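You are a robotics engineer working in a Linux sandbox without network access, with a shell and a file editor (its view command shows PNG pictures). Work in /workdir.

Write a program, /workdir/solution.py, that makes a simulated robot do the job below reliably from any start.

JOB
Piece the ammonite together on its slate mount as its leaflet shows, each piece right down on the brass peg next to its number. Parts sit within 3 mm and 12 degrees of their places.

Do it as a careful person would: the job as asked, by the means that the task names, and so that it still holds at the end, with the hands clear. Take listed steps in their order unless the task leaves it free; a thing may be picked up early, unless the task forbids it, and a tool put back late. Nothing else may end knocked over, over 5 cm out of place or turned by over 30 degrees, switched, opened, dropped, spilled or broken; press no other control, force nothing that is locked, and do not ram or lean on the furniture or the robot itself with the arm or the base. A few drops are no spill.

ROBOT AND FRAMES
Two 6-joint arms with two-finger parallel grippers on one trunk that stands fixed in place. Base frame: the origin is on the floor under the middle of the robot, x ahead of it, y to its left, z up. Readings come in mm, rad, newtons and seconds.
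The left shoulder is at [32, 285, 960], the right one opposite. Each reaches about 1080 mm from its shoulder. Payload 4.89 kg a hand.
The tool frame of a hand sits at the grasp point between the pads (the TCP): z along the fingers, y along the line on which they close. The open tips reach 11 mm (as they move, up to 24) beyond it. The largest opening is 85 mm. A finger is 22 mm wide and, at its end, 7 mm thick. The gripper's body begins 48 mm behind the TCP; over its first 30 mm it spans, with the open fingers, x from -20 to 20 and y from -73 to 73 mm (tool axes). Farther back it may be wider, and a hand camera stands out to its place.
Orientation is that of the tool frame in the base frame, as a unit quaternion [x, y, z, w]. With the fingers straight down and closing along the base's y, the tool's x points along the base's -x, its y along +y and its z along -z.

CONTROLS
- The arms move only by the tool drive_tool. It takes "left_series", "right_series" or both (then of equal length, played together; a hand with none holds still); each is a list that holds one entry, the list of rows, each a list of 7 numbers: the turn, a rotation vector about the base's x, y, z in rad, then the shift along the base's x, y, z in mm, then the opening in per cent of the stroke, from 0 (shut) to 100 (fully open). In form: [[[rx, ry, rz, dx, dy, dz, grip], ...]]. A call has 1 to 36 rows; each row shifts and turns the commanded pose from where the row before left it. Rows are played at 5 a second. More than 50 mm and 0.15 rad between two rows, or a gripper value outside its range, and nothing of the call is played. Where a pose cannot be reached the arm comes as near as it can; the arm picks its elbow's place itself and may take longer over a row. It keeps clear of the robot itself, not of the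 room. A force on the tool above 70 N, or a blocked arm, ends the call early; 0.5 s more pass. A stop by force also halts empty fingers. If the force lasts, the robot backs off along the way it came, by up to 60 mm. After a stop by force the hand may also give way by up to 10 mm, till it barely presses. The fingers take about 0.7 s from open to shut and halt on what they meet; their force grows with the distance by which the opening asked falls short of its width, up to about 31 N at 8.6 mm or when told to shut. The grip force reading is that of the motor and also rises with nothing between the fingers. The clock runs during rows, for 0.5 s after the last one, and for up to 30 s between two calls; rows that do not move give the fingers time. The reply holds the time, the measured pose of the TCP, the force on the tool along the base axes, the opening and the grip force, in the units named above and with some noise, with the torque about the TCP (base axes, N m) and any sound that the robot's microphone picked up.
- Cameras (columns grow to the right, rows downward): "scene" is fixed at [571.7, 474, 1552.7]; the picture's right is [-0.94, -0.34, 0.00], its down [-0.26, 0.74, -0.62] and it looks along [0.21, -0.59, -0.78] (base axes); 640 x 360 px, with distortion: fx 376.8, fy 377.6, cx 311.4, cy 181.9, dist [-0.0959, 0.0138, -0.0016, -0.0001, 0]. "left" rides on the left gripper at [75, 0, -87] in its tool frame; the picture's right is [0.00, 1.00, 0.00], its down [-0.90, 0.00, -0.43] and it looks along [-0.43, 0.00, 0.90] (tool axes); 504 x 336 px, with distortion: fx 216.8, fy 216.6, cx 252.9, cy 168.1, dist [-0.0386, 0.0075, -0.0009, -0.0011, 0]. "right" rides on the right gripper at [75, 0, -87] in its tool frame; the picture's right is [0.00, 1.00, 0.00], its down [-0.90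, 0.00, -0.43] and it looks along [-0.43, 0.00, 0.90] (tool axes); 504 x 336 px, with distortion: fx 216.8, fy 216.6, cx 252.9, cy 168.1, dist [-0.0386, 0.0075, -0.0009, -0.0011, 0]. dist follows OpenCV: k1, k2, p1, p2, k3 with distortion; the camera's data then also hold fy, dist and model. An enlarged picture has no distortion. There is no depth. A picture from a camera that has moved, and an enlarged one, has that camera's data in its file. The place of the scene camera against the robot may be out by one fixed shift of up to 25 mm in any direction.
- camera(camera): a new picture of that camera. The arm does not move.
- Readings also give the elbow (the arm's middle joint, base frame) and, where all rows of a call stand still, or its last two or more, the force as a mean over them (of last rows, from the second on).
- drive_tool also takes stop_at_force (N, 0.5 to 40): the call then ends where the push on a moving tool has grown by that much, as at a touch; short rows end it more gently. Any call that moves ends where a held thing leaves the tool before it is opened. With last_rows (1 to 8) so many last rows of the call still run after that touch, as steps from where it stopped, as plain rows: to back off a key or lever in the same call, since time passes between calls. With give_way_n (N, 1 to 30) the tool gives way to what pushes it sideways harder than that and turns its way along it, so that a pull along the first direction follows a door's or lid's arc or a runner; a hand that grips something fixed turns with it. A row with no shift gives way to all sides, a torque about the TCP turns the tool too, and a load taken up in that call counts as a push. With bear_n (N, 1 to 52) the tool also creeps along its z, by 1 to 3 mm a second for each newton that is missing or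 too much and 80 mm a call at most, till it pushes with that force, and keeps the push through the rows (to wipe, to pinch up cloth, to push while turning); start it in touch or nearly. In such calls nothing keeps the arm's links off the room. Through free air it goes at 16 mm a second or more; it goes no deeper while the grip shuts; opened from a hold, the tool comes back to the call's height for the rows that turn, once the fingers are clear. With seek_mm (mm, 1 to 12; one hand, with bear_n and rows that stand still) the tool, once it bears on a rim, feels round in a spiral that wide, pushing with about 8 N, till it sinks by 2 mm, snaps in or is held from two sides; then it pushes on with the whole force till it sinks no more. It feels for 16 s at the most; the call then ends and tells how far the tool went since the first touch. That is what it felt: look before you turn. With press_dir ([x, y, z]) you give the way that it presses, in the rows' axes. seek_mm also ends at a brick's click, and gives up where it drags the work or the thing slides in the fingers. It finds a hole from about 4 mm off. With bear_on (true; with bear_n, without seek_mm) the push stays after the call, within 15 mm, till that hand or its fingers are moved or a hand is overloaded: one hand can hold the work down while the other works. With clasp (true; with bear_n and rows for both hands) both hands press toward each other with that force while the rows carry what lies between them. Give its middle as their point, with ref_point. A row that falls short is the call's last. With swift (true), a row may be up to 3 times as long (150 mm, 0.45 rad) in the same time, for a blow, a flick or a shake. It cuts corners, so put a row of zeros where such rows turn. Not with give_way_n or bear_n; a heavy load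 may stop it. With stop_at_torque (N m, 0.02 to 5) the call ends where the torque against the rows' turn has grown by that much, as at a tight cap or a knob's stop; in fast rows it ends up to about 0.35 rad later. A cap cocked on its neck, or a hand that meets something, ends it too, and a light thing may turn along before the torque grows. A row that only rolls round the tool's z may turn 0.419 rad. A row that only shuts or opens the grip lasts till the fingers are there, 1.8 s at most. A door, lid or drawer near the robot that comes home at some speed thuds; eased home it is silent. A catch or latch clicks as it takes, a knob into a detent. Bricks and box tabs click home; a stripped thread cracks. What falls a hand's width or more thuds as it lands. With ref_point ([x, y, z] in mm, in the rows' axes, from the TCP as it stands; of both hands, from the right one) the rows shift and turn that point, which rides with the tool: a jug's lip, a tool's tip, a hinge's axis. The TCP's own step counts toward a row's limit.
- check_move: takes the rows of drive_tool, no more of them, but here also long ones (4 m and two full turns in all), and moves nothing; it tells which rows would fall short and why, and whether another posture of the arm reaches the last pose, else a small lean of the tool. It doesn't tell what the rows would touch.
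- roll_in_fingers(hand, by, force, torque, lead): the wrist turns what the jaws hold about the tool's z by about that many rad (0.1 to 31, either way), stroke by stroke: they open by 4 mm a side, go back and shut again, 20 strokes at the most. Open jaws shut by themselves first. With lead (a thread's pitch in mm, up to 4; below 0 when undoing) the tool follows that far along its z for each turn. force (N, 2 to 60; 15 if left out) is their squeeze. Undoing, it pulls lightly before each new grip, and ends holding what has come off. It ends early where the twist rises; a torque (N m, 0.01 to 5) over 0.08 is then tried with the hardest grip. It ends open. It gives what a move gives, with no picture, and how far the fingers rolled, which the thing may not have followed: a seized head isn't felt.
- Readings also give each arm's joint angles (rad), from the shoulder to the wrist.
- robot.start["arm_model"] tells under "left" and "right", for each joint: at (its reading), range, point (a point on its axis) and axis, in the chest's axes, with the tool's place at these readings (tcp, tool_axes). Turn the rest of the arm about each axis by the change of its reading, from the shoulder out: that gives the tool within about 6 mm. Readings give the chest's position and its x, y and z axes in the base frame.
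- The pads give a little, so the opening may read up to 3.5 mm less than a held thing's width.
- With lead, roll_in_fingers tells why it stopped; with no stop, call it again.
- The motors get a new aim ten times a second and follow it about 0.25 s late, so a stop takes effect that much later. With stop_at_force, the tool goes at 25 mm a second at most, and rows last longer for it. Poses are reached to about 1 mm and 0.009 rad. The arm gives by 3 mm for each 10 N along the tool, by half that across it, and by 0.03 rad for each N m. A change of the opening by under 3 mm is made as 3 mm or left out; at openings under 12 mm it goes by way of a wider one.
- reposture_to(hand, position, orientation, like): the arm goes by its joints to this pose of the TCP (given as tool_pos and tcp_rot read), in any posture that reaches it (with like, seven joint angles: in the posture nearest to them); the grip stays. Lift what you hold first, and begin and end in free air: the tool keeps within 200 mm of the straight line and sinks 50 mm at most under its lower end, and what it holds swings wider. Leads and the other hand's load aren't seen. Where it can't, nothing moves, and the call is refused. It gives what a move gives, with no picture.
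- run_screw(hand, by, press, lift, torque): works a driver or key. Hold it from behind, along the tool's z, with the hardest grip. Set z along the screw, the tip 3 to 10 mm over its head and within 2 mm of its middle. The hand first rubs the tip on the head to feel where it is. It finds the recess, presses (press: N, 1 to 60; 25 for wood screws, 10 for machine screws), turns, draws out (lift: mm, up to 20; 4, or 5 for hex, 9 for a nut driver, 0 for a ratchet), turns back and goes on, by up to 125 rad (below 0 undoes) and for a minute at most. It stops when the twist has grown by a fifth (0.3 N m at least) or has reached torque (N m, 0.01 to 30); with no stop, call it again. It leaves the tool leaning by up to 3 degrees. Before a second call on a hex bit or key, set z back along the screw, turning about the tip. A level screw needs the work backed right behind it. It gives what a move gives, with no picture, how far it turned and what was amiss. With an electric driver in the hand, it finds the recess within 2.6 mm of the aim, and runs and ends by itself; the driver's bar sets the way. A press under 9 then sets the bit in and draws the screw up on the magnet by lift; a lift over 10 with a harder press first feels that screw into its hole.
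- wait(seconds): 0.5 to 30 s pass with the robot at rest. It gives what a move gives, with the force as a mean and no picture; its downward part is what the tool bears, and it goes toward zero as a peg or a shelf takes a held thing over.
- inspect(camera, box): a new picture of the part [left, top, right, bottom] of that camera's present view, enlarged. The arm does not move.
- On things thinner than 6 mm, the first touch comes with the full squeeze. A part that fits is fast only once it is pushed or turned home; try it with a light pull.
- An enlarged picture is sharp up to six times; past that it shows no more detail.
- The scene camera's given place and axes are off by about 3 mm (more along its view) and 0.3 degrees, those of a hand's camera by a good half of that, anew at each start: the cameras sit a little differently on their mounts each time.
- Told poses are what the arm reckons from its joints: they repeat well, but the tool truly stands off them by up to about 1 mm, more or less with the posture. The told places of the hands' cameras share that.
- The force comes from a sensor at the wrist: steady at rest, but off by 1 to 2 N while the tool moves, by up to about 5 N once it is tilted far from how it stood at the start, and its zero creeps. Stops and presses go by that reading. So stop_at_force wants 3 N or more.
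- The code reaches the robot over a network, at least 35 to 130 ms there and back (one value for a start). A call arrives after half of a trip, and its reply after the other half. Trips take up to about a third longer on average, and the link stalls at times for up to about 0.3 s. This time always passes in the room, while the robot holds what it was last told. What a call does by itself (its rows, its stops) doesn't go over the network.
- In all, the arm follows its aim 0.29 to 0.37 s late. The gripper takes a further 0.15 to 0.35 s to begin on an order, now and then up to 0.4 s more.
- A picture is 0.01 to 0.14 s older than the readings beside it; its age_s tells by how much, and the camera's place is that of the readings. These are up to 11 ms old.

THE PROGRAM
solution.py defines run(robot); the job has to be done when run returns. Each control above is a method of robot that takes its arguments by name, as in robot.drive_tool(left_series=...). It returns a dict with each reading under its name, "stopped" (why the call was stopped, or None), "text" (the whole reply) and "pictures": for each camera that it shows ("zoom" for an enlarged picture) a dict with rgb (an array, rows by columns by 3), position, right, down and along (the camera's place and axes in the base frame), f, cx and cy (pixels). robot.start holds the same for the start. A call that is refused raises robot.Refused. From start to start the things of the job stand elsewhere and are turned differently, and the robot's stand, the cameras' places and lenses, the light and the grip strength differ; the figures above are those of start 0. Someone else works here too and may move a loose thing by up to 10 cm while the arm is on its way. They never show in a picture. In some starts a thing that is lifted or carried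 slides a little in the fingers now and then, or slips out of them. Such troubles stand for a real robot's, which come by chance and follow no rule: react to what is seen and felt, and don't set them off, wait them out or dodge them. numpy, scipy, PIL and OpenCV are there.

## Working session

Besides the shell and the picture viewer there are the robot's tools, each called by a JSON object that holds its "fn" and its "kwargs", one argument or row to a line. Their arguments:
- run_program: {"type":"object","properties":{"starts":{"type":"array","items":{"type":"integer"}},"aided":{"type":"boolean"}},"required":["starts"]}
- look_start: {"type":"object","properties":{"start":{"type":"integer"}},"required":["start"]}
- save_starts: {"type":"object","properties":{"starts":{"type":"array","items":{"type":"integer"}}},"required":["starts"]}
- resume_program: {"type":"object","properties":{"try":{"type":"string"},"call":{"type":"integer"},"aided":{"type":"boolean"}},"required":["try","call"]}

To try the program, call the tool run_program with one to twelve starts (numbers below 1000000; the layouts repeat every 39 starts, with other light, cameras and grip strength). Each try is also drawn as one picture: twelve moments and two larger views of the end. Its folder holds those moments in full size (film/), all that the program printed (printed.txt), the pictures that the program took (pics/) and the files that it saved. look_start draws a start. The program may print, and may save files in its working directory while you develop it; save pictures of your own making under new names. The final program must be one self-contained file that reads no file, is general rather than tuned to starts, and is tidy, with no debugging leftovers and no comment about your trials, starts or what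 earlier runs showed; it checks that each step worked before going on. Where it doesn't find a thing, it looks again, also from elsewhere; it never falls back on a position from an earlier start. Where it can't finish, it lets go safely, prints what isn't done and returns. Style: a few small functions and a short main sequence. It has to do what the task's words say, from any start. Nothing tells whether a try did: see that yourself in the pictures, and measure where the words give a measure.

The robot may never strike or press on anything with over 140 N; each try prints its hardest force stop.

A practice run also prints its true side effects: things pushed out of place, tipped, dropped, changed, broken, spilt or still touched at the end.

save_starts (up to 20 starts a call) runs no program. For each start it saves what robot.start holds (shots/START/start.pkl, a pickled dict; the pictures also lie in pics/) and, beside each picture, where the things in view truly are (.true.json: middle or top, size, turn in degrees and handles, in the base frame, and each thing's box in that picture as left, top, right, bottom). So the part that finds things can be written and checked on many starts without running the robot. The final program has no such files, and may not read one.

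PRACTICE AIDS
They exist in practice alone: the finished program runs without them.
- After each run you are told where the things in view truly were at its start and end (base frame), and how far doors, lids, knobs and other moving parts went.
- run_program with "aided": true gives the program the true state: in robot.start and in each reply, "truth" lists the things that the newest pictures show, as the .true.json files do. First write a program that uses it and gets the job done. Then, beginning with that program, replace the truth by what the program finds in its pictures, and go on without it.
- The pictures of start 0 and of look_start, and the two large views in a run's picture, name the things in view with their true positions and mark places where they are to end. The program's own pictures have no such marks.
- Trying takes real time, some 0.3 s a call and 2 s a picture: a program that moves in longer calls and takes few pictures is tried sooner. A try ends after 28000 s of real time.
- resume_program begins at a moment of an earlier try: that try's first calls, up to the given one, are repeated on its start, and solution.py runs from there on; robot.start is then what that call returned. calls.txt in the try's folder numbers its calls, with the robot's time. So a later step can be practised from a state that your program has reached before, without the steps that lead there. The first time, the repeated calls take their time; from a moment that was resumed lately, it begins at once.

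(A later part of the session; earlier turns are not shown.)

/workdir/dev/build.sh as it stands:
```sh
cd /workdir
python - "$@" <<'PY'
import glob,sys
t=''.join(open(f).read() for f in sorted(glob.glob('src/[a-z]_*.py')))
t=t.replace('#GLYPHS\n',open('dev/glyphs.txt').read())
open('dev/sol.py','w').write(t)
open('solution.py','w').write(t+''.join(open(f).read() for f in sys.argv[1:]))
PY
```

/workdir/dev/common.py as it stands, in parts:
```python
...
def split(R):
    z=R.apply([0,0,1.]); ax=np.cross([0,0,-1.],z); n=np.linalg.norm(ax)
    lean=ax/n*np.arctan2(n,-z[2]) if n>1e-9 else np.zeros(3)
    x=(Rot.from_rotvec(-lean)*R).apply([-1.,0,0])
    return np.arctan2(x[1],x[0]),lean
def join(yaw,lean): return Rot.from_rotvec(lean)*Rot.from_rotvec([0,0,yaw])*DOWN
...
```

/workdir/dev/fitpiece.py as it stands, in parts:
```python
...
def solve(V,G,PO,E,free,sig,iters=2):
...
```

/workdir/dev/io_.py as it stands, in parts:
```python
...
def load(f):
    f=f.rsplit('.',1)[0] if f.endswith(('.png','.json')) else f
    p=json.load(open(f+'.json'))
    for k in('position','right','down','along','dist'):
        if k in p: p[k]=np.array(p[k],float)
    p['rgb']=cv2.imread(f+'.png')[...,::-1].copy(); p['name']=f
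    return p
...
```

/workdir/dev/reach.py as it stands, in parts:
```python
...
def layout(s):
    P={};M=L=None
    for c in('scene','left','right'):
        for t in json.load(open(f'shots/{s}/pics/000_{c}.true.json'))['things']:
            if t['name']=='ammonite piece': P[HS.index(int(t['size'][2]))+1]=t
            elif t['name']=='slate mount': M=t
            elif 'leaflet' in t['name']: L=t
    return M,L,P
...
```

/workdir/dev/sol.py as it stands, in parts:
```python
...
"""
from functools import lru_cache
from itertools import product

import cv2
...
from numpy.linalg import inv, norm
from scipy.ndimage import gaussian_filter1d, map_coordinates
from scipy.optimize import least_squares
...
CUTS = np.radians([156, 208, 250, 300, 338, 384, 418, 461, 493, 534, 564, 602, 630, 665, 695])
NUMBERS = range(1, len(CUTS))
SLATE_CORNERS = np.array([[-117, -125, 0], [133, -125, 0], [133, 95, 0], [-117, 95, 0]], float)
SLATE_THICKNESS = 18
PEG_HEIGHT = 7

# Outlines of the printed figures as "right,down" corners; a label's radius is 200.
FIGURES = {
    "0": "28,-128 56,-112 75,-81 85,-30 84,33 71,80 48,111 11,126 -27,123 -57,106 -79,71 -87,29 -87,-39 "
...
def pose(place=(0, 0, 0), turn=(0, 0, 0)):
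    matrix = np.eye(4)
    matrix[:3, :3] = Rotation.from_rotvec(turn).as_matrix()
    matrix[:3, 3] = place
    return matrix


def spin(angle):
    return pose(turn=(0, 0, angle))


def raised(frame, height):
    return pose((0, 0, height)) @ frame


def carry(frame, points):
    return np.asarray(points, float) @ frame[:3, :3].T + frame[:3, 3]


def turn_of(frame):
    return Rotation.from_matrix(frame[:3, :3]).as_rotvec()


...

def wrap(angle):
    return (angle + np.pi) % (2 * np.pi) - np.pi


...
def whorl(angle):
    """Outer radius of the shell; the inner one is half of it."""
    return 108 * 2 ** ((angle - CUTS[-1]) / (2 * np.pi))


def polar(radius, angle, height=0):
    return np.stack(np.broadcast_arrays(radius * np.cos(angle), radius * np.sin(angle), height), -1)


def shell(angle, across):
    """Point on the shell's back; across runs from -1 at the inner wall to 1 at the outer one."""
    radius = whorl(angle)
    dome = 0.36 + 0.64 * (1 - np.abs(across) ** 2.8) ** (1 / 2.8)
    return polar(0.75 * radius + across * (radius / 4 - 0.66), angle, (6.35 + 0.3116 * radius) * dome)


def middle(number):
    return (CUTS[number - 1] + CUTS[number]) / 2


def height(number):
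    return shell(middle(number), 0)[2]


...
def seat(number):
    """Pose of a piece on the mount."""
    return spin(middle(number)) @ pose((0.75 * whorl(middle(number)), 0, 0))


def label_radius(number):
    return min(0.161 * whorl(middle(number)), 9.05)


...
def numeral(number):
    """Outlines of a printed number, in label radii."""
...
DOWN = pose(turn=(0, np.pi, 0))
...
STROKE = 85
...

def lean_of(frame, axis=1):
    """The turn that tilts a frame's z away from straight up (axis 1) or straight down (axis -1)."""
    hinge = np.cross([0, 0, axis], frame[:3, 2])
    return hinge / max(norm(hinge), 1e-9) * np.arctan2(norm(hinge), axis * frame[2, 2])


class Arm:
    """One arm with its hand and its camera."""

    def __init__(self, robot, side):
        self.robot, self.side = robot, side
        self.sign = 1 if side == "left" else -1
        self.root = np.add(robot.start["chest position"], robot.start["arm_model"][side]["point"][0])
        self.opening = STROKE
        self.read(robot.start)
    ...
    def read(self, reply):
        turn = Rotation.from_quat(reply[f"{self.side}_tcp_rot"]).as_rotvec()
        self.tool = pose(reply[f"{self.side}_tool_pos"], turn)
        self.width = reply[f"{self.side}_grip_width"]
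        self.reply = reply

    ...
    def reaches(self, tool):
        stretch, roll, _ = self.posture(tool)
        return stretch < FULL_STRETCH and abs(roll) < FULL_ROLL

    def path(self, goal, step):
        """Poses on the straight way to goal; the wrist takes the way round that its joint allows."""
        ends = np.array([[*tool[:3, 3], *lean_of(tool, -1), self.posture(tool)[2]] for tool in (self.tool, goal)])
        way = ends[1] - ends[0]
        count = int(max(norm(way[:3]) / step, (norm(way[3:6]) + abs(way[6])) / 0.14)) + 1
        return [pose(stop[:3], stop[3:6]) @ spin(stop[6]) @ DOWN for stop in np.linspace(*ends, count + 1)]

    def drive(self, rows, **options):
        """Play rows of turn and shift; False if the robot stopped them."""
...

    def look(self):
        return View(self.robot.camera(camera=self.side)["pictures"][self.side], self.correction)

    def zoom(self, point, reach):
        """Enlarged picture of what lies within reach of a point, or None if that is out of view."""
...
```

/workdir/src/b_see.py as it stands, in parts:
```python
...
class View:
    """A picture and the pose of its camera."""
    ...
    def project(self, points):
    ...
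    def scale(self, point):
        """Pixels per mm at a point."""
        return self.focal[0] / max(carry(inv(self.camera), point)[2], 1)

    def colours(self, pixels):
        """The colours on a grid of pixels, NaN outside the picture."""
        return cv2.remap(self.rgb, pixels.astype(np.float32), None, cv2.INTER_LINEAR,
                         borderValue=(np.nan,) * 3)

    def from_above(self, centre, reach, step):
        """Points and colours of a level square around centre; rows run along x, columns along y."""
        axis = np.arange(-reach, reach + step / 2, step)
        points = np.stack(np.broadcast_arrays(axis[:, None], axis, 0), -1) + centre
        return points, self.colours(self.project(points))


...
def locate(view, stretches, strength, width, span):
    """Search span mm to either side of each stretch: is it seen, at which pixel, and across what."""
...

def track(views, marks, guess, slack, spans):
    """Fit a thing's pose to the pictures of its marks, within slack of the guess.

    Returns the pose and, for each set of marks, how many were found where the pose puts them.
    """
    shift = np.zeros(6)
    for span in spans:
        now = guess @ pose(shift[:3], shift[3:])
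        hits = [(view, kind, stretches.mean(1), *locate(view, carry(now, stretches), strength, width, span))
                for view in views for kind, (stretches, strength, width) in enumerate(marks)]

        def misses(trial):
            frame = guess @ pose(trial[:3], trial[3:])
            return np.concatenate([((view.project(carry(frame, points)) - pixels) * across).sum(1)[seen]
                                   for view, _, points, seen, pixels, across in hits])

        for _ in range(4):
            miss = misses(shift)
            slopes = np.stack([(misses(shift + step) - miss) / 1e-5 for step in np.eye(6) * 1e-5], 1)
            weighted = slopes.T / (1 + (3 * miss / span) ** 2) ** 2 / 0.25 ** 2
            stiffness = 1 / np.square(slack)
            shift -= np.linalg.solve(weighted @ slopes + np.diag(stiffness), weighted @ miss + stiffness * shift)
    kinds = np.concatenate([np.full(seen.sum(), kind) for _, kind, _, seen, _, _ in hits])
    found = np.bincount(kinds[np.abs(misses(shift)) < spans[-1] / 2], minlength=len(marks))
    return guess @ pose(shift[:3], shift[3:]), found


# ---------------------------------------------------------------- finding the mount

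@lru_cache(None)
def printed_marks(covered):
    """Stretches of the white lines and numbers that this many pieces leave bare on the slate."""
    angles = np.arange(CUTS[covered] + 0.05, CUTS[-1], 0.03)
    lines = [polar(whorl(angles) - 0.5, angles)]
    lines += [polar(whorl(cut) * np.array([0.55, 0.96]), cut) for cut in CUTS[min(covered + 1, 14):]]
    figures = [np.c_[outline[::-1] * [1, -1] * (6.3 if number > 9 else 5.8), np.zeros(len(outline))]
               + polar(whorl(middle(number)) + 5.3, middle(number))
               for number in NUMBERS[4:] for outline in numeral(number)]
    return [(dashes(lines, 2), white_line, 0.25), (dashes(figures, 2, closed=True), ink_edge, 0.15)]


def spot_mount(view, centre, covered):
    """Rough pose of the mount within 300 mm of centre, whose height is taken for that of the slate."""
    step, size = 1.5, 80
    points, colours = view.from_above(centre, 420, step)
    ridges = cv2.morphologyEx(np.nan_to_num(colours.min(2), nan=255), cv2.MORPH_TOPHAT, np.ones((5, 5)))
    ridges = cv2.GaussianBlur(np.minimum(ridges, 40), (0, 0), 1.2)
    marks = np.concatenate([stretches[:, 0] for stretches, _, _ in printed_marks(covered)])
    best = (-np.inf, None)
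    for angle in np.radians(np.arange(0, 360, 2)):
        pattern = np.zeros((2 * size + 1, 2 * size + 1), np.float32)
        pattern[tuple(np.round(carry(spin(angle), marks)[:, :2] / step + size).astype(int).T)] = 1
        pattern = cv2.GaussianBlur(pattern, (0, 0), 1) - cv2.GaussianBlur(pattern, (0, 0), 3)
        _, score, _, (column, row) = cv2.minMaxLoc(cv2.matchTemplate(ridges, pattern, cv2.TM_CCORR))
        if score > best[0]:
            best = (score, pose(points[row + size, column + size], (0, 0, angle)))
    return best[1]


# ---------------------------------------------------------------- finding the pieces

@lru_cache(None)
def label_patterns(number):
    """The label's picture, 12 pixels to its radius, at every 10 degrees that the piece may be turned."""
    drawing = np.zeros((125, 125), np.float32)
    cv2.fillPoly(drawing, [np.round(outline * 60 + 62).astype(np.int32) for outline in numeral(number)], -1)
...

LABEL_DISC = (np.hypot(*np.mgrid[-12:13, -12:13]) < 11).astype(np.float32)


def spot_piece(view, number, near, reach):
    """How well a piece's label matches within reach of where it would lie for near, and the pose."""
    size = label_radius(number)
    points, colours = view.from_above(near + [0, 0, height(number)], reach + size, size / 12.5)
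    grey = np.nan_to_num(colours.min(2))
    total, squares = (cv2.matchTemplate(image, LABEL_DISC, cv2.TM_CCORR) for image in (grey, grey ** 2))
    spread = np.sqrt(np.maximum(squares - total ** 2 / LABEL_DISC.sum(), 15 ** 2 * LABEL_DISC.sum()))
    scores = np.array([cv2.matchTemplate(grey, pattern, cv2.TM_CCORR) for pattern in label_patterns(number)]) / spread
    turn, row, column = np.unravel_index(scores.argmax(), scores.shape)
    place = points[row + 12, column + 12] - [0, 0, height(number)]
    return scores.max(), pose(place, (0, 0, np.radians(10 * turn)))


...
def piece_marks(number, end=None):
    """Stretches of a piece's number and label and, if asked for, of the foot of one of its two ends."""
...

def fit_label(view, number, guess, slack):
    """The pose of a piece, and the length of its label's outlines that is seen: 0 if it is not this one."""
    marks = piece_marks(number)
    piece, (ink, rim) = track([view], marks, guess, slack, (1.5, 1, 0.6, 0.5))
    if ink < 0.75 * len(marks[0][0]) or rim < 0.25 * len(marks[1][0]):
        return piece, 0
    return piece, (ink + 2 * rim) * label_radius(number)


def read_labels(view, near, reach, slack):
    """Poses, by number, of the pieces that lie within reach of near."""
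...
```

View /tmp/a.png

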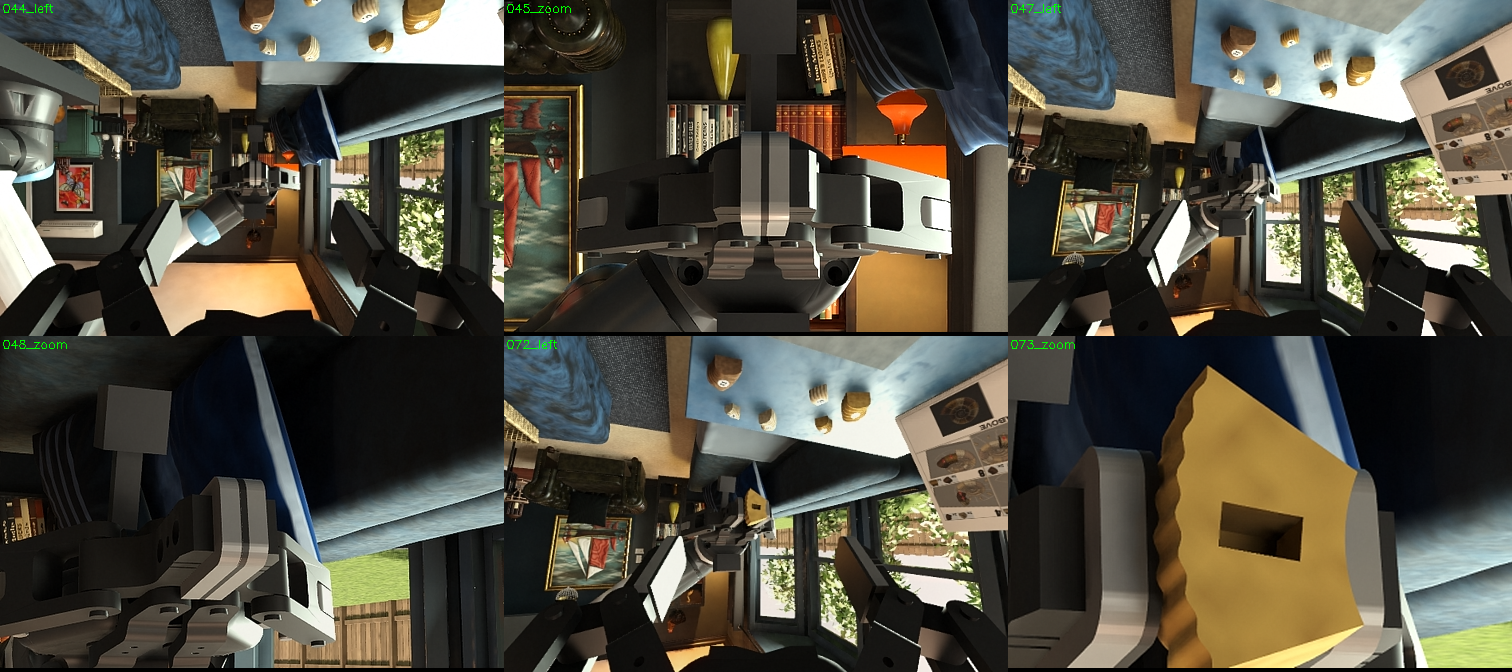

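```bash
cd /workdir; python - <<'EOF'
t=open('src/a_kit.py').read()
t=t.replace('PEG_HEIGHT = 7\n','PEG_HEIGHT = 7\n# How far outside the spiral the slate\'s outer numbers are printed.\nNUMBER_GAPS = {5: 4.85, 6: 4.85, 7: 4.85, 8: 4.85, 9: 5.85, 10: 5.4, 11: 6.3, 12: 5.8, 13: 5.9, 14: 5.7}\n')
t=t.replace('from itertools import product\n','from itertools import islice, product\n').replace('from functools','from collections import namedtuple\nfrom functools')
t=t.replace('import gaussian_filter1d, map_coordinates','import gaussian_filter1d')
t=t.replace('def wrap(angle):','''def lean_of(frame, axis=1):
    """The turn that tilts a frame's z away from straight up (axis 1) or straight down (axis -1)."""
    hinge = np.cross([0, 0, axis], frame[:3, 2])
    return hinge / max(norm(hinge), 1e-9) * np.arctan2(norm(hinge), axis * frame[2, 2])


def apart(one, other):
    """Distance and angle between two poses."""
    return norm((one - other)[:3, 3]), norm(turn_of(one @ inv(other)))


def wrap(angle):''')
t=t.replace('def label_radius(number):','''@lru_cache(None)
def surface(number):
    """Points all over a piece's back and walls."""
    angles = np.linspace(CUTS[number - 1] + 0.012, CUTS[number] - 0.012, 21)
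    back = shell(angles[:, None], np.sin(np.linspace(-np.pi / 2, np.pi / 2, 21)))
    walls = [back[:, [0, -1]] * [1, 1, share] for share in (0, 0.5)]
    return carry(inv(seat(number)), np.hstack([back, *walls]).reshape(-1, 3))


def in_shell(points, first, last, margin, flatten=1.0):
    """Whether any of these points of the mount's frame is within margin of the shell between two angles."""
    radius, centre = np.hypot(points[:, 0], points[:, 1]) + 1e-6, (first + last) / 2
    angle = centre + wrap(np.arctan2(points[:, 1], points[:, 0]) - centre)
    across = (np.abs(radius - 0.75 * whorl(angle)) - margin) / (whorl(angle) / 4 - 0.66)
    over = (across < 1) & (np.abs(angle - centre) < (last - first) / 2 + margin / radius)
    return (points[over, 2] < shell(angle[over], across[over].clip(0, 1))[:, 2] * flatten + margin).any()


def over_slate(points, margin):
    return ((points[:, :2] > SLATE_CORNERS[0, :2] - margin) & (points[:, :2] < SLATE_CORNERS[2, :2] + margin)).all(1)


def label_radius(number):''')
open('src/a_kit.py','w').write(t)

t=open('src/b_see.py').read()
t=t.replace('''    def from_above(self, centre, reach, step):
        """Points and colours of a level square around centre; rows run along x, columns along y."""
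        axis = np.arange(-reach, reach + step / 2, step)
        points = np.stack(np.broadcast_arrays(axis[:, None], axis, 0), -1) + centre
        return points, self.colours(self.project(points))
''','''    def flattened(self, frame, reach, step):
        """Points and brightness of a square in a frame's x-y plane; rows run along x, columns along y."""
        axis = np.arange(-reach, reach + step / 2, step)
        points = np.stack(np.broadcast_arrays(axis[:, None], axis, 0), -1)
        return points, np.nan_to_num(self.colours(self.project(carry(frame, points))).min(2), nan=255)
''')
i=t.index('def track(');j=t.index('# ---------------------------------------------------------------- finding the mount')
t=t[:i]+'''def track(view, marks, guess, slack, spans):
    """Fit a thing's pose to a picture of its marks, within slack of the guess.

    Returns the pose and, for each set of marks, how many were found where the pose puts them.
    """
    shift, pixel = np.zeros(6), 1 / view.scale(guess[:3, 3])
    noise, stiffness = 0.04 + 0.35 * pixel, 1 / np.square(slack)
    points = np.concatenate([stretches.mean(1) for stretches, _, _ in marks])
    for span in np.maximum(spans, 1.5 * pixel):
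        now = guess @ pose(shift[:3], shift[3:])
        hits = [locate(view, carry(now, stretches), strength, width, span) for stretches, strength, width in marks]
        seen, pixels, across = map(np.concatenate, zip(*hits))

        def misses(trial):
            return ((view.project(carry(guess @ pose(trial[:3], trial[3:]), points)) - pixels) * across).sum(1)

        for _ in range(4):
            miss = misses(shift)
            slopes = np.stack([(misses(shift + step) - miss) / 1e-5 for step in np.eye(6) * 1e-5], 1)
            weighted = slopes.T * seen / (1 + (2.5 * miss / span) ** 2) ** 2 / noise ** 2
            shift -= np.linalg.solve(weighted @ slopes + np.diag(stiffness), weighted @ miss + stiffness * shift)
    found = np.split(seen & (np.abs(misses(shift)) < span / 2), np.cumsum([len(hit[0]) for hit in hits])[:-1])
    return guess @ pose(shift[:3], shift[3:]), [part.sum() for part in found]


'''+t[j:]
t=t.replace('''               + polar(whorl(middle(number)) + 5.3, middle(number))
               for number in NUMBERS[4:] for outline in numeral(number)]''','''               + polar(whorl(middle(number)) + gap, middle(number))
               for number, gap in NUMBER_GAPS.items() for outline in numeral(number)]''')
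t=t.replace('''    points, colours = view.from_above(centre, 420, step)
    ridges = cv2.morphologyEx(np.nan_to_num(colours.min(2), nan=255), cv2.MORPH_TOPHAT, np.ones((5, 5)))
''','''    points, grey = view.flattened(pose(centre), 420, step)
    ridges = cv2.morphologyEx(grey, cv2.MORPH_TOPHAT, np.ones((5, 5)))
''').replace("pose(points[row + size, column + size], (0, 0, angle))","pose(centre + points[row + size, column + size], (0, 0, angle))")
i=t.index('def spot_piece(');j=t.index('@lru_cache(None)\ndef piece_marks')
t=t[:i]+'''def spot_labels(view, number, frame, reach):
    """Rough poses, in a frame's x-y plane and within reach of its origin, at which a piece's label matches."""
    size = label_radius(number)
    points, grey = view.flattened(frame @ pose((0, 0, height(number))), reach + size, size / 12.5)
    total, squares = (cv2.matchTemplate(image, LABEL_DISC, cv2.TM_CCORR) for image in (grey, grey ** 2))
    spread = np.sqrt(np.maximum(squares - total ** 2 / LABEL_DISC.sum(), 15 ** 2 * LABEL_DISC.sum()))
    scores = np.array([cv2.matchTemplate(grey, pattern, cv2.TM_CCORR) for pattern in label_patterns(number)])
    best = scores.max(0) / spread
    peaks = np.argwhere((best > 0.6) & (best == cv2.dilate(best, np.ones((25, 25)))))
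    return [frame @ pose(points[row + 12, column + 12], (0, 0, np.radians(10 * scores[:, row, column].argmax())))
            for row, column in sorted(peaks, key=lambda peak: -best[tuple(peak)])[:4]]


'''+t[j:]
t=t.replace('''LABEL_DISC = (np.hypot(*np.mgrid[-12:13, -12:13]) < 11).astype(np.float32)


''','').replace('''# ---------------------------------------------------------------- finding the pieces
''','''# ---------------------------------------------------------------- finding the pieces

LABEL_DISC = (np.hypot(*np.mgrid[-12:13, -12:13]) < 11).astype(np.float32)
PIECE_SLACK = (10, 10, 1.5, 0.03, 0.03, 0.3)

''')
i=t.index('def fit_label(')
t=t[:i]+'''def read_labels(view, frame, reach, numbers=NUMBERS):
    """Poses, by number, of the pieces that stand about in a frame's x-y plane within reach of its origin."""
    fits = []
    for number in numbers:
        marks = piece_marks(number)
        for guess in spot_labels(view, number, frame, reach):
            piece, (ink, rim) = track(view, marks, guess, PIECE_SLACK, (1.5, 1, 0.6, 0.5))
            if ink > 0.75 * len(marks[0][0]) and rim > 0.25 * len(marks[1][0]):
                fits.append(((ink + 2 * rim) * label_radius(number), number, piece))
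    pieces, taken = {}, []
    for _, number, piece in sorted(fits, key=lambda fit: -fit[0]):
        pixel = view.project(carry(piece, [0, 0, height(number)]))
        if all(norm(pixel - other) > 12 * view.scale(piece[:3, 3]) for other in taken):
            pieces.setdefault(number, piece)
            taken.append(pixel)
    return pieces


def measure_piece(arm, number, guess):
    """The exact pose of a piece that is near the guess and near the camera, or None if it is not there."""
    view = arm.zoom(carry(guess, [0, 0, height(number) / 2]), 14 + height(number) / 2)
    piece = view and read_labels(view, guess, 14).get(number)
    if piece is None:
        return None
    end = int(carry(inv(piece), view.camera[:3, 3])[1] > 0)
    return track(view, piece_marks(number, end), piece, PIECE_SLACK, (1, 0.6, 0.4))[0]
'''
t=t.replace('''# ---------------------------------------------------------------- finding the pieces
''','''def calibrate(views, mounts):
    """How a hand's camera truly sits, and the mount's pose, from its fits in views from several sides."""
    def misfit(trial):
        correction, mount = pose(trial[:3], trial[3:6]), mounts[0] @ pose(trial[6:9], trial[9:])
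        gaps = [inv(mount) @ view.told @ correction @ inv(view.camera) @ seen for view, seen in zip(views, mounts)]
        return np.r_[np.ravel([[*gap[:3, 3], *150 * turn_of(gap)] for gap in gaps]),
                     trial[:3] / 10, trial[3:6] * 50, lean_of(mount) * 300]

    best = least_squares(misfit, np.zeros(12), x_scale=np.repeat([1, 0.01, 1, 0.01], 3), loss="soft_l1").x
    return pose(best[:3], best[3:6]), mounts[0] @ pose(best[6:9], best[9:])


# ---------------------------------------------------------------- finding the pieces
''')
open('src/b_see.py','w').write(t)

t=open('src/c_arm.py').read()
i=t.index('def lean_of');j=t.index('class Arm')
t=t[:i]+t[j:]
t=t.replace('''    def look(self):
        return View(self.robot.camera(camera=self.side)["pictures"][self.side], self.correction)

''','''    def settle(self, goal):
        """Creep onto goal; the joints do not follow the smallest steps at once."""
        for _ in range(6):
            distance, angle = apart(goal, self.tool)
            if distance < 0.4 and angle < 0.015:
                return
            turn = turn_of(goal @ inv(self.tool)) * (angle > 0.01)
            self.drive([[*turn, *(goal - self.tool)[:3, 3] * (1 if distance > 1.5 else 0.6)], np.zeros(6)])
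            print("   settle", np.round((self.tool - goal)[:3, 3], 2))  #DBG

''')
open('src/c_arm.py','w').write(t)
EOF
cat > src/d_plan.py <<'EOF'


# ---------------------------------------------------------------- choosing a grasp

Grasp = namedtuple("Grasp", "cost tool width")
SPIRAL_PITCH = np.arctan(np.log(2) / (2 * np.pi))
LOOK_HEIGHT = 65
RELEASE_GAP = 5


def fingertip(opening):
    """How far the fingers reach beyond the tool's origin."""
    return np.interp(opening, [21, 38, 56, 70, 85], [23.7, 22.5, 19.6, 16, 10.6])


def block(xs, ys, zs):
    return np.array(list(product(xs, ys, zs)), float)


@lru_cache(None)
def hand_points(opening):
    """Points on the fingers, the gripper's body and the camera, in the tool's frame."""
    finger = np.vstack([block(np.linspace(-11, 11, 7), (0, 3.5, 7), (0, -4, -9, -17)),
                        block((-10, 0, 10), (0, 9, 17), (-18, -28, -38)),
                        block((-18, 0, 18), (0, 15, 30), (-42, -55))]) + [0, opening / 2, fingertip(opening)]
    return np.vstack([finger, finger * [1, -1, 1], block((-22, 22), np.linspace(-73, 73, 11), (-48, -78)),
                      block((-45, 45), (-45, 0, 45), (-100, -150)), block((55, 75, 97), (-20, 0, 20), (-75, -110))])


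def grasp(number, bearing, pitch, cant, level, cost):
    """A grasp with the fingertips at a level; pitch leans the hand along its pads and cant across them."""
    tips = pose((0, 0, level)) @ spin(bearing) @ DOWN @ pose(turn=(0, pitch, 0)) @ pose(turn=(cant, 0, 0))
    local = carry(inv(tips), surface(number))
    held = local[(np.abs(local[:, 0]) < 11) & (local[:, 2] < 0), 1]
    width = np.ptp(held)
    return Grasp(cost, tips @ pose((0, held.min() + width / 2, -fingertip(width))), round(width))


@lru_cache(None)
def wall_grasps(number):
    """Grasps by the inner and the outer wall, which leave a piece's two ends free; best first."""
    found = []
    for side, pitch, cant, share in product((-1, 1), range(-15, 46, 5), range(-12, 13, 4), np.arange(0.4, 0.76, 0.04)):
        level = share * height(number)
        highest = share + abs(np.sin(np.radians(cant))) * whorl(middle(number)) / 4 / height(number)
        cost = abs(pitch) / 10 + max(0, -pitch) / 10 + abs(cant) / 4 + (highest - 0.4) * 8 + max(0, highest - 0.64) * 25
        found.append(grasp(number, side * np.pi / 2 - SPIRAL_PITCH, *np.radians([pitch, cant]), level, cost))
    return sorted(found, key=lambda hold: hold.cost)


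class Scene:
    """Where the mount and the pieces were last seen, and how many of the pieces are fitted."""

    def __init__(self):
        self.mount = None
        self.loose = {}
        self.fitted = 0

    def on_table(self, place, yaw=0):
        return pose((place[0], place[1], self.mount[2, 3] - SLATE_THICKNESS), (0, 0, yaw))

    def blocked(self, points, margin, spare=None):
        """Whether any of the points comes within margin of anything but the spared piece."""
        local = carry(inv(self.mount), points)
        if (local[:, 2] < margin - SLATE_THICKNESS * ~over_slate(local, margin)).any():
            return True
        if in_shell(local, CUTS[0] - 2 * np.pi, CUTS[0], margin, flatten=0.62):
            return True
        if any(in_shell(local, CUTS[number - 1], CUTS[number], margin) for number in NUMBERS[:self.fitted]):
            return True
        return any(in_shell(carry(seat(number) @ inv(piece), points), CUTS[number - 1], CUTS[number], margin)
                   for number, piece in self.loose.items()
                   if number != spare and norm(points - piece[:3, 3], axis=1).min() < 65)

    def opening_for(self, arm, number, hold, piece):
        """The opening with which an arm can come down on a loose piece, or 0 if it cannot."""
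        tool = piece @ hold.tool
        if arm.reaches(tool) and arm.reaches(raised(tool, LOOK_HEIGHT)):
            for opening in (min(hold.width + gap, STROKE) for gap in (16, 12, 8)):
                if not self.blocked(carry(tool, hand_points(opening)), 2, number):
                    return opening
        return 0

    def can_seat(self, arm, number, hold):
        tool = self.mount @ seat(number) @ hold.tool
        return (arm.reaches(tool) and arm.reaches(raised(tool, 45))
                and not self.blocked(carry(tool, hand_points(hold.width + RELEASE_GAP)), 0.7, number))
EOF
cat > dev/t4.py <<'EOF'
import sys; sys.path.insert(0,'dev')
import pickle,time
from sol import *
from reach import layout
class R: start=pickle.load(open('/workdir/shots/3/start.pkl','rb'))
arms=[Arm(R,s) for s in('left','right')]
def scene(s):
    m,_,P=layout(s); S=Scene(); S.mount=pose([*m['centre'][:2],758],(0,0,np.radians(m['yaw'])))@pose((-8,15,0))
    S.loose={k:S.on_table(t['centre'],np.radians(t['yaw']))@pose((1,-.8,0)) for k,t in P.items()}; return S
def desc(k,h):
    z=h.tool[:3,2]; tip=carry(h.tool,[0,0,fingertip(h.width)])
    return '%.1f(p%.0f c%.0f l%.2f)'%(h.cost,np.degrees(np.arctan2(h.tool[2,0],-h.tool[2,2])),np.degrees(np.arcsin(h.tool[2,1])),tip[2]/height(k))
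if __name__=='__main__':
  for s in range(29):
    S=scene(s); out=[]; t=time.time()
    for k in NUMBERS:
        S.fitted=k-1
        if k not in S.loose: continue
        def best(f): return next((h for h in wall_grasps(k) for a in arms if f(a,h)),None)
        pl=best(lambda a,h:S.can_seat(a,k,h)); pk=best(lambda a,h:S.opening_for(a,k,h,S.loose[k]))
        bo=best(lambda a,h:S.opening_for(a,k,h,S.loose[k]) and S.can_seat(a,k,h))
        if s==25 or (k<10 and pl.cost>2): out.append(f'{k}:place {desc(k,pl)}')
        if pk is None: out.append(f'{k}:NOPICK')
        elif bo is None or bo.cost>pl.cost+1.5: out.append(f'{k}:stage[{desc(k,pk)} direct {bo and desc(k,bo)}]')
        del S.loose[k]
    print(s,' '.join(out),'%.0fs'%(time.time()-t))
EOF
bash dev/build.sh; python dev/t4.py
```

```text
0 2:stage[3.0(p30 c0 l0.40) direct 3.6(p10 c-8 l0.40)] 4:stage[5.6(p40 c-3 l0.44) direct 6.6(p20 c-11 l0.49)] 7:stage[0.0(p-0 c0 l0.40) direct 3.2(p15 c-4 l0.44)] 8:place 2.5(p15 c0 l0.52) 9:place 3.6(p5 c4 l0.60) 9:stage[0.0(p-0 c0 l0.40) direct 5.6(p10 c0 l0.72)] 13:stage[5.1(p10 c12 l0.41) direct 5.7(p10 c12 l0.48)] 4s
1 4:stage[1.5(p15 c0 l0.40) direct 2.6(p10 c-4 l0.44)] 7:stage[0.0(p-0 c0 l0.40) direct 3.3(p20 c0 l0.56)] 9:stage[0.0(p-0 c0 l0.40) direct 5.2(p5 c12 l0.49)] 13:stage[3.0(p30 c0 l0.40) direct 7.0(p25 c-4 l0.64)] 2s
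2 1:stage[0.0(p-0 c0 l0.40) direct 2.3(p10 c0 l0.56)] 7:place 2.3(p-0 c4 l0.52) 9:stage[0.0(p-0 c0 l0.40) direct 6.2(p5 c4 l0.68)] 2s
3 2:stage[2.6(p-0 c-8 l0.40) direct 2.6(p-0 c-8 l0.40)] 6:place 2.5(p15 c0 l0.52) 7:place 4.1(p-0 c8 l0.55) 7:stage[7.3(p31 c10 l0.45) direct None] 9:stage[0.0(p-0 c0 l0.40) direct None] 13:NOPICK 4s
4 7:stage[4.0(p40 c0 l0.40) direct None] 9:stage[0.0(p-0 c0 l0.40) direct 6.8(p15 c12 l0.53)] 13:stage[2.5(p25 c0 l0.40) direct 4.1(p-0 c-12 l0.41)] 2s
5 1:stage[0.0(p-0 c0 l0.40) direct 2.6(p-0 c-8 l0.41)] 3:stage[0.0(p-0 c0 l0.40) direct 3.0(p10 c4 l0.49)] 4:stage[1.5(p15 c0 l0.40) direct None] 6:place 3.3(p20 c0 l0.56) 6:stage[0.0(p-0 c0 l0.40) direct None] 7:place 9.1(p45 c0 l0.72) 7:stage[0.0(p-0 c0 l0.40) direct 12.4(p30 c7 l0.72)] 8:place 2.5(p15 c0 l0.52) 9:place 3.6(p5 c4 l0.60) 9:stage[0.0(p-0 c0 l0.40) direct None] 13:stage[2.0(p20 c0 l0.40) direct 5.8(p15 c8 l0.56)] 5s
6 7:stage[0.0(p-0 c0 l0.40) direct 6.4(p10 c8 l0.59)] 13:stage[1.5(p15 c0 l0.40) direct 3.7(p10 c-4 l0.56)] 1s
7 4:stage[4.5(p45 c0 l0.40) direct None] 6:stage[1.5(p15 c0 l0.40) direct None] 9:stage[0.0(p-0 c0 l0.40) direct 6.1(p15 c0 l0.72)] 2s
8 7:stage[4.7(p20 c-8 l0.41) direct 5.0(p20 c-8 l0.45)] 9:stage[0.0(p-0 c0 l0.40) direct 7.6(p-15 c0 l0.72)] 1s
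9 4:stage[2.0(p20 c0 l0.40) direct 3.6(p20 c0 l0.60)] 5:stage[0.0(p-0 c0 l0.40) direct 2.5(p15 c0 l0.52)] 7:place 3.3(p20 c0 l0.56) 8:place 3.3(p20 c0 l0.56) 9:place 5.2(p10 c8 l0.56) 9:stage[0.0(p-0 c0 l0.40) direct None] 13:stage[1.5(p15 c0 l0.40) direct 4.7(p10 c8 l0.53)] 3s
10 1:stage[0.0(p-0 c0 l0.40) direct 2.3(p10 c0 l0.56)] 4:stage[2.0(p20 c0 l0.40) direct None] 7:place 3.3(p20 c0 l0.56) 7:stage[7.5(p45 c-6 l0.45) direct 11.2(p45 c-6 l0.65)] 8:place 2.5(p15 c0 l0.52) 9:place 3.6(p5 c4 l0.60) 9:stage[0.0(p-0 c0 l0.40) direct None] 13:NOPICK 4s
11 7:NOPICK 1s
12 4:stage[2.0(p-10 c0 l0.40) direct 3.0(p-10 c0 l0.52)] 1s
13 8:place 2.5(p15 c0 l0.52) 9:place 3.6(p5 c4 l0.60) 9:stage[0.0(p-0 c0 l0.40) direct 6.1(p15 c0 l0.72)] 2s
14 9:stage[0.0(p-0 c0 l0.40) direct 3.7(p5 c0 l0.68)] 13:stage[2.0(p20 c0 l0.40) direct 4.6(p15 c-4 l0.60)] 1s
15 4:stage[4.0(p-0 c-12 l0.41) direct 4.0(p-0 c-12 l0.41)] 13:stage[1.5(p15 c0 l0.40) direct 4.7(p15 c0 l0.68)] 1s
16 4:stage[6.5(p45 c-3 l0.48) direct None] 5:stage[0.0(p-0 c0 l0.40) direct 2.5(p15 c0 l0.52)] 7:place 4.1(p25 c0 l0.60) 7:stage[1.0(p10 c0 l0.40) direct None] 8:place 3.3(p20 c0 l0.56) 9:place 5.2(p10 c8 l0.56) 9:stage[0.0(p-0 c0 l0.40) direct None] 4s
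17 1:stage[0.0(p-0 c0 l0.40) direct 3.4(p15 c0 l0.64)] 4:stage[2.0(p20 c0 l0.40) direct None] 6:place 2.5(p15 c0 l0.52) 7:place 4.6(p30 c0 l0.60) 7:stage[2.0(p-10 c0 l0.40) direct 14.8(p-15 c-12 l0.70)] 8:place 2.5(p15 c0 l0.52) 9:place 3.6(p5 c4 l0.60) 9:stage[0.0(p-0 c0 l0.40) direct None] 4s
18 4:stage[2.5(p25 c0 l0.40) direct None] 13:stage[2.7(p-0 c-8 l0.41) direct 3.4(p-0 c-8 l0.48)] 1s
19 9:stage[0.0(p-0 c0 l0.40) direct 5.6(p10 c0 l0.72)] 1s
20 7:stage[1.0(p10 c0 l0.40) direct 1.8(p5 c-4 l0.40)] 9:stage[0.0(p-0 c0 l0.40) direct 3.7(p5 c0 l0.68)] 1s
21 7:place 2.5(p15 c0 l0.52) 9:stage[0.0(p-0 c0 l0.40) direct None] 2s
22 4:stage[1.0(p10 c0 l0.40) direct 2.0(p10 c0 l0.52)] 13:stage[1.5(p15 c0 l0.40) direct 4.1(p10 c4 l0.60)] 1s
23 1:stage[0.0(p-0 c0 l0.40) direct 3.4(p15 c0 l0.64)] 4:stage[2.5(p25 c0 l0.40) direct 4.4(p25 c0 l0.64)] 6:stage[6.2(p35 c7 l0.40) direct None] 13:NOPICK 2s
24 4:stage[4.0(p-0 c12 l0.39) direct 10.2(p-0 c12 l0.66)] 7:stage[4.5(p5 c12 l0.41) direct None] 9:stage[0.0(p-0 c0 l0.40) direct 6.1(p15 c0 l0.72)] 2s
25 1:place 0.6(p-0 c0 l0.48) 2:place 0.6(p-0 c0 l0.48) 3:place 0.3(p-0 c0 l0.44) 4:place 0.3(p-0 c0 l0.44) 4:stage[1.0(p10 c0 l0.40) direct 1.8(p5 c-4 l0.40)] 5:place 0.3(p-0 c0 l0.44) 6:place 0.3(p-0 c0 l0.44) 7:place 0.3(p-0 c0 l0.44) 8:place 0.0(p-0 c0 l0.40) 9:place 1.9(p-0 c0 l0.64) 10:place 1.9(p-0 c0 l0.64) 11:place 1.9(p-0 c0 l0.64) 12:place 1.6(p-0 c0 l0.60) 13:place 1.6(p-0 c0 l0.60) 14:place 1.6(p-0 c0 l0.60) 1s
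26  1s
27 4:stage[3.6(p10 c-8 l0.40) direct 8.9(p10 c-8 l0.67)] 6:stage[1.5(p15 c0 l0.40) direct 3.2(p5 c8 l0.41)] 9:stage[0.0(p-0 c0 l0.40) direct 3.7(p5 c0 l0.68)] 1s
28 7:stage[6.8(p25 c-11 l0.44) direct None] 1s
```

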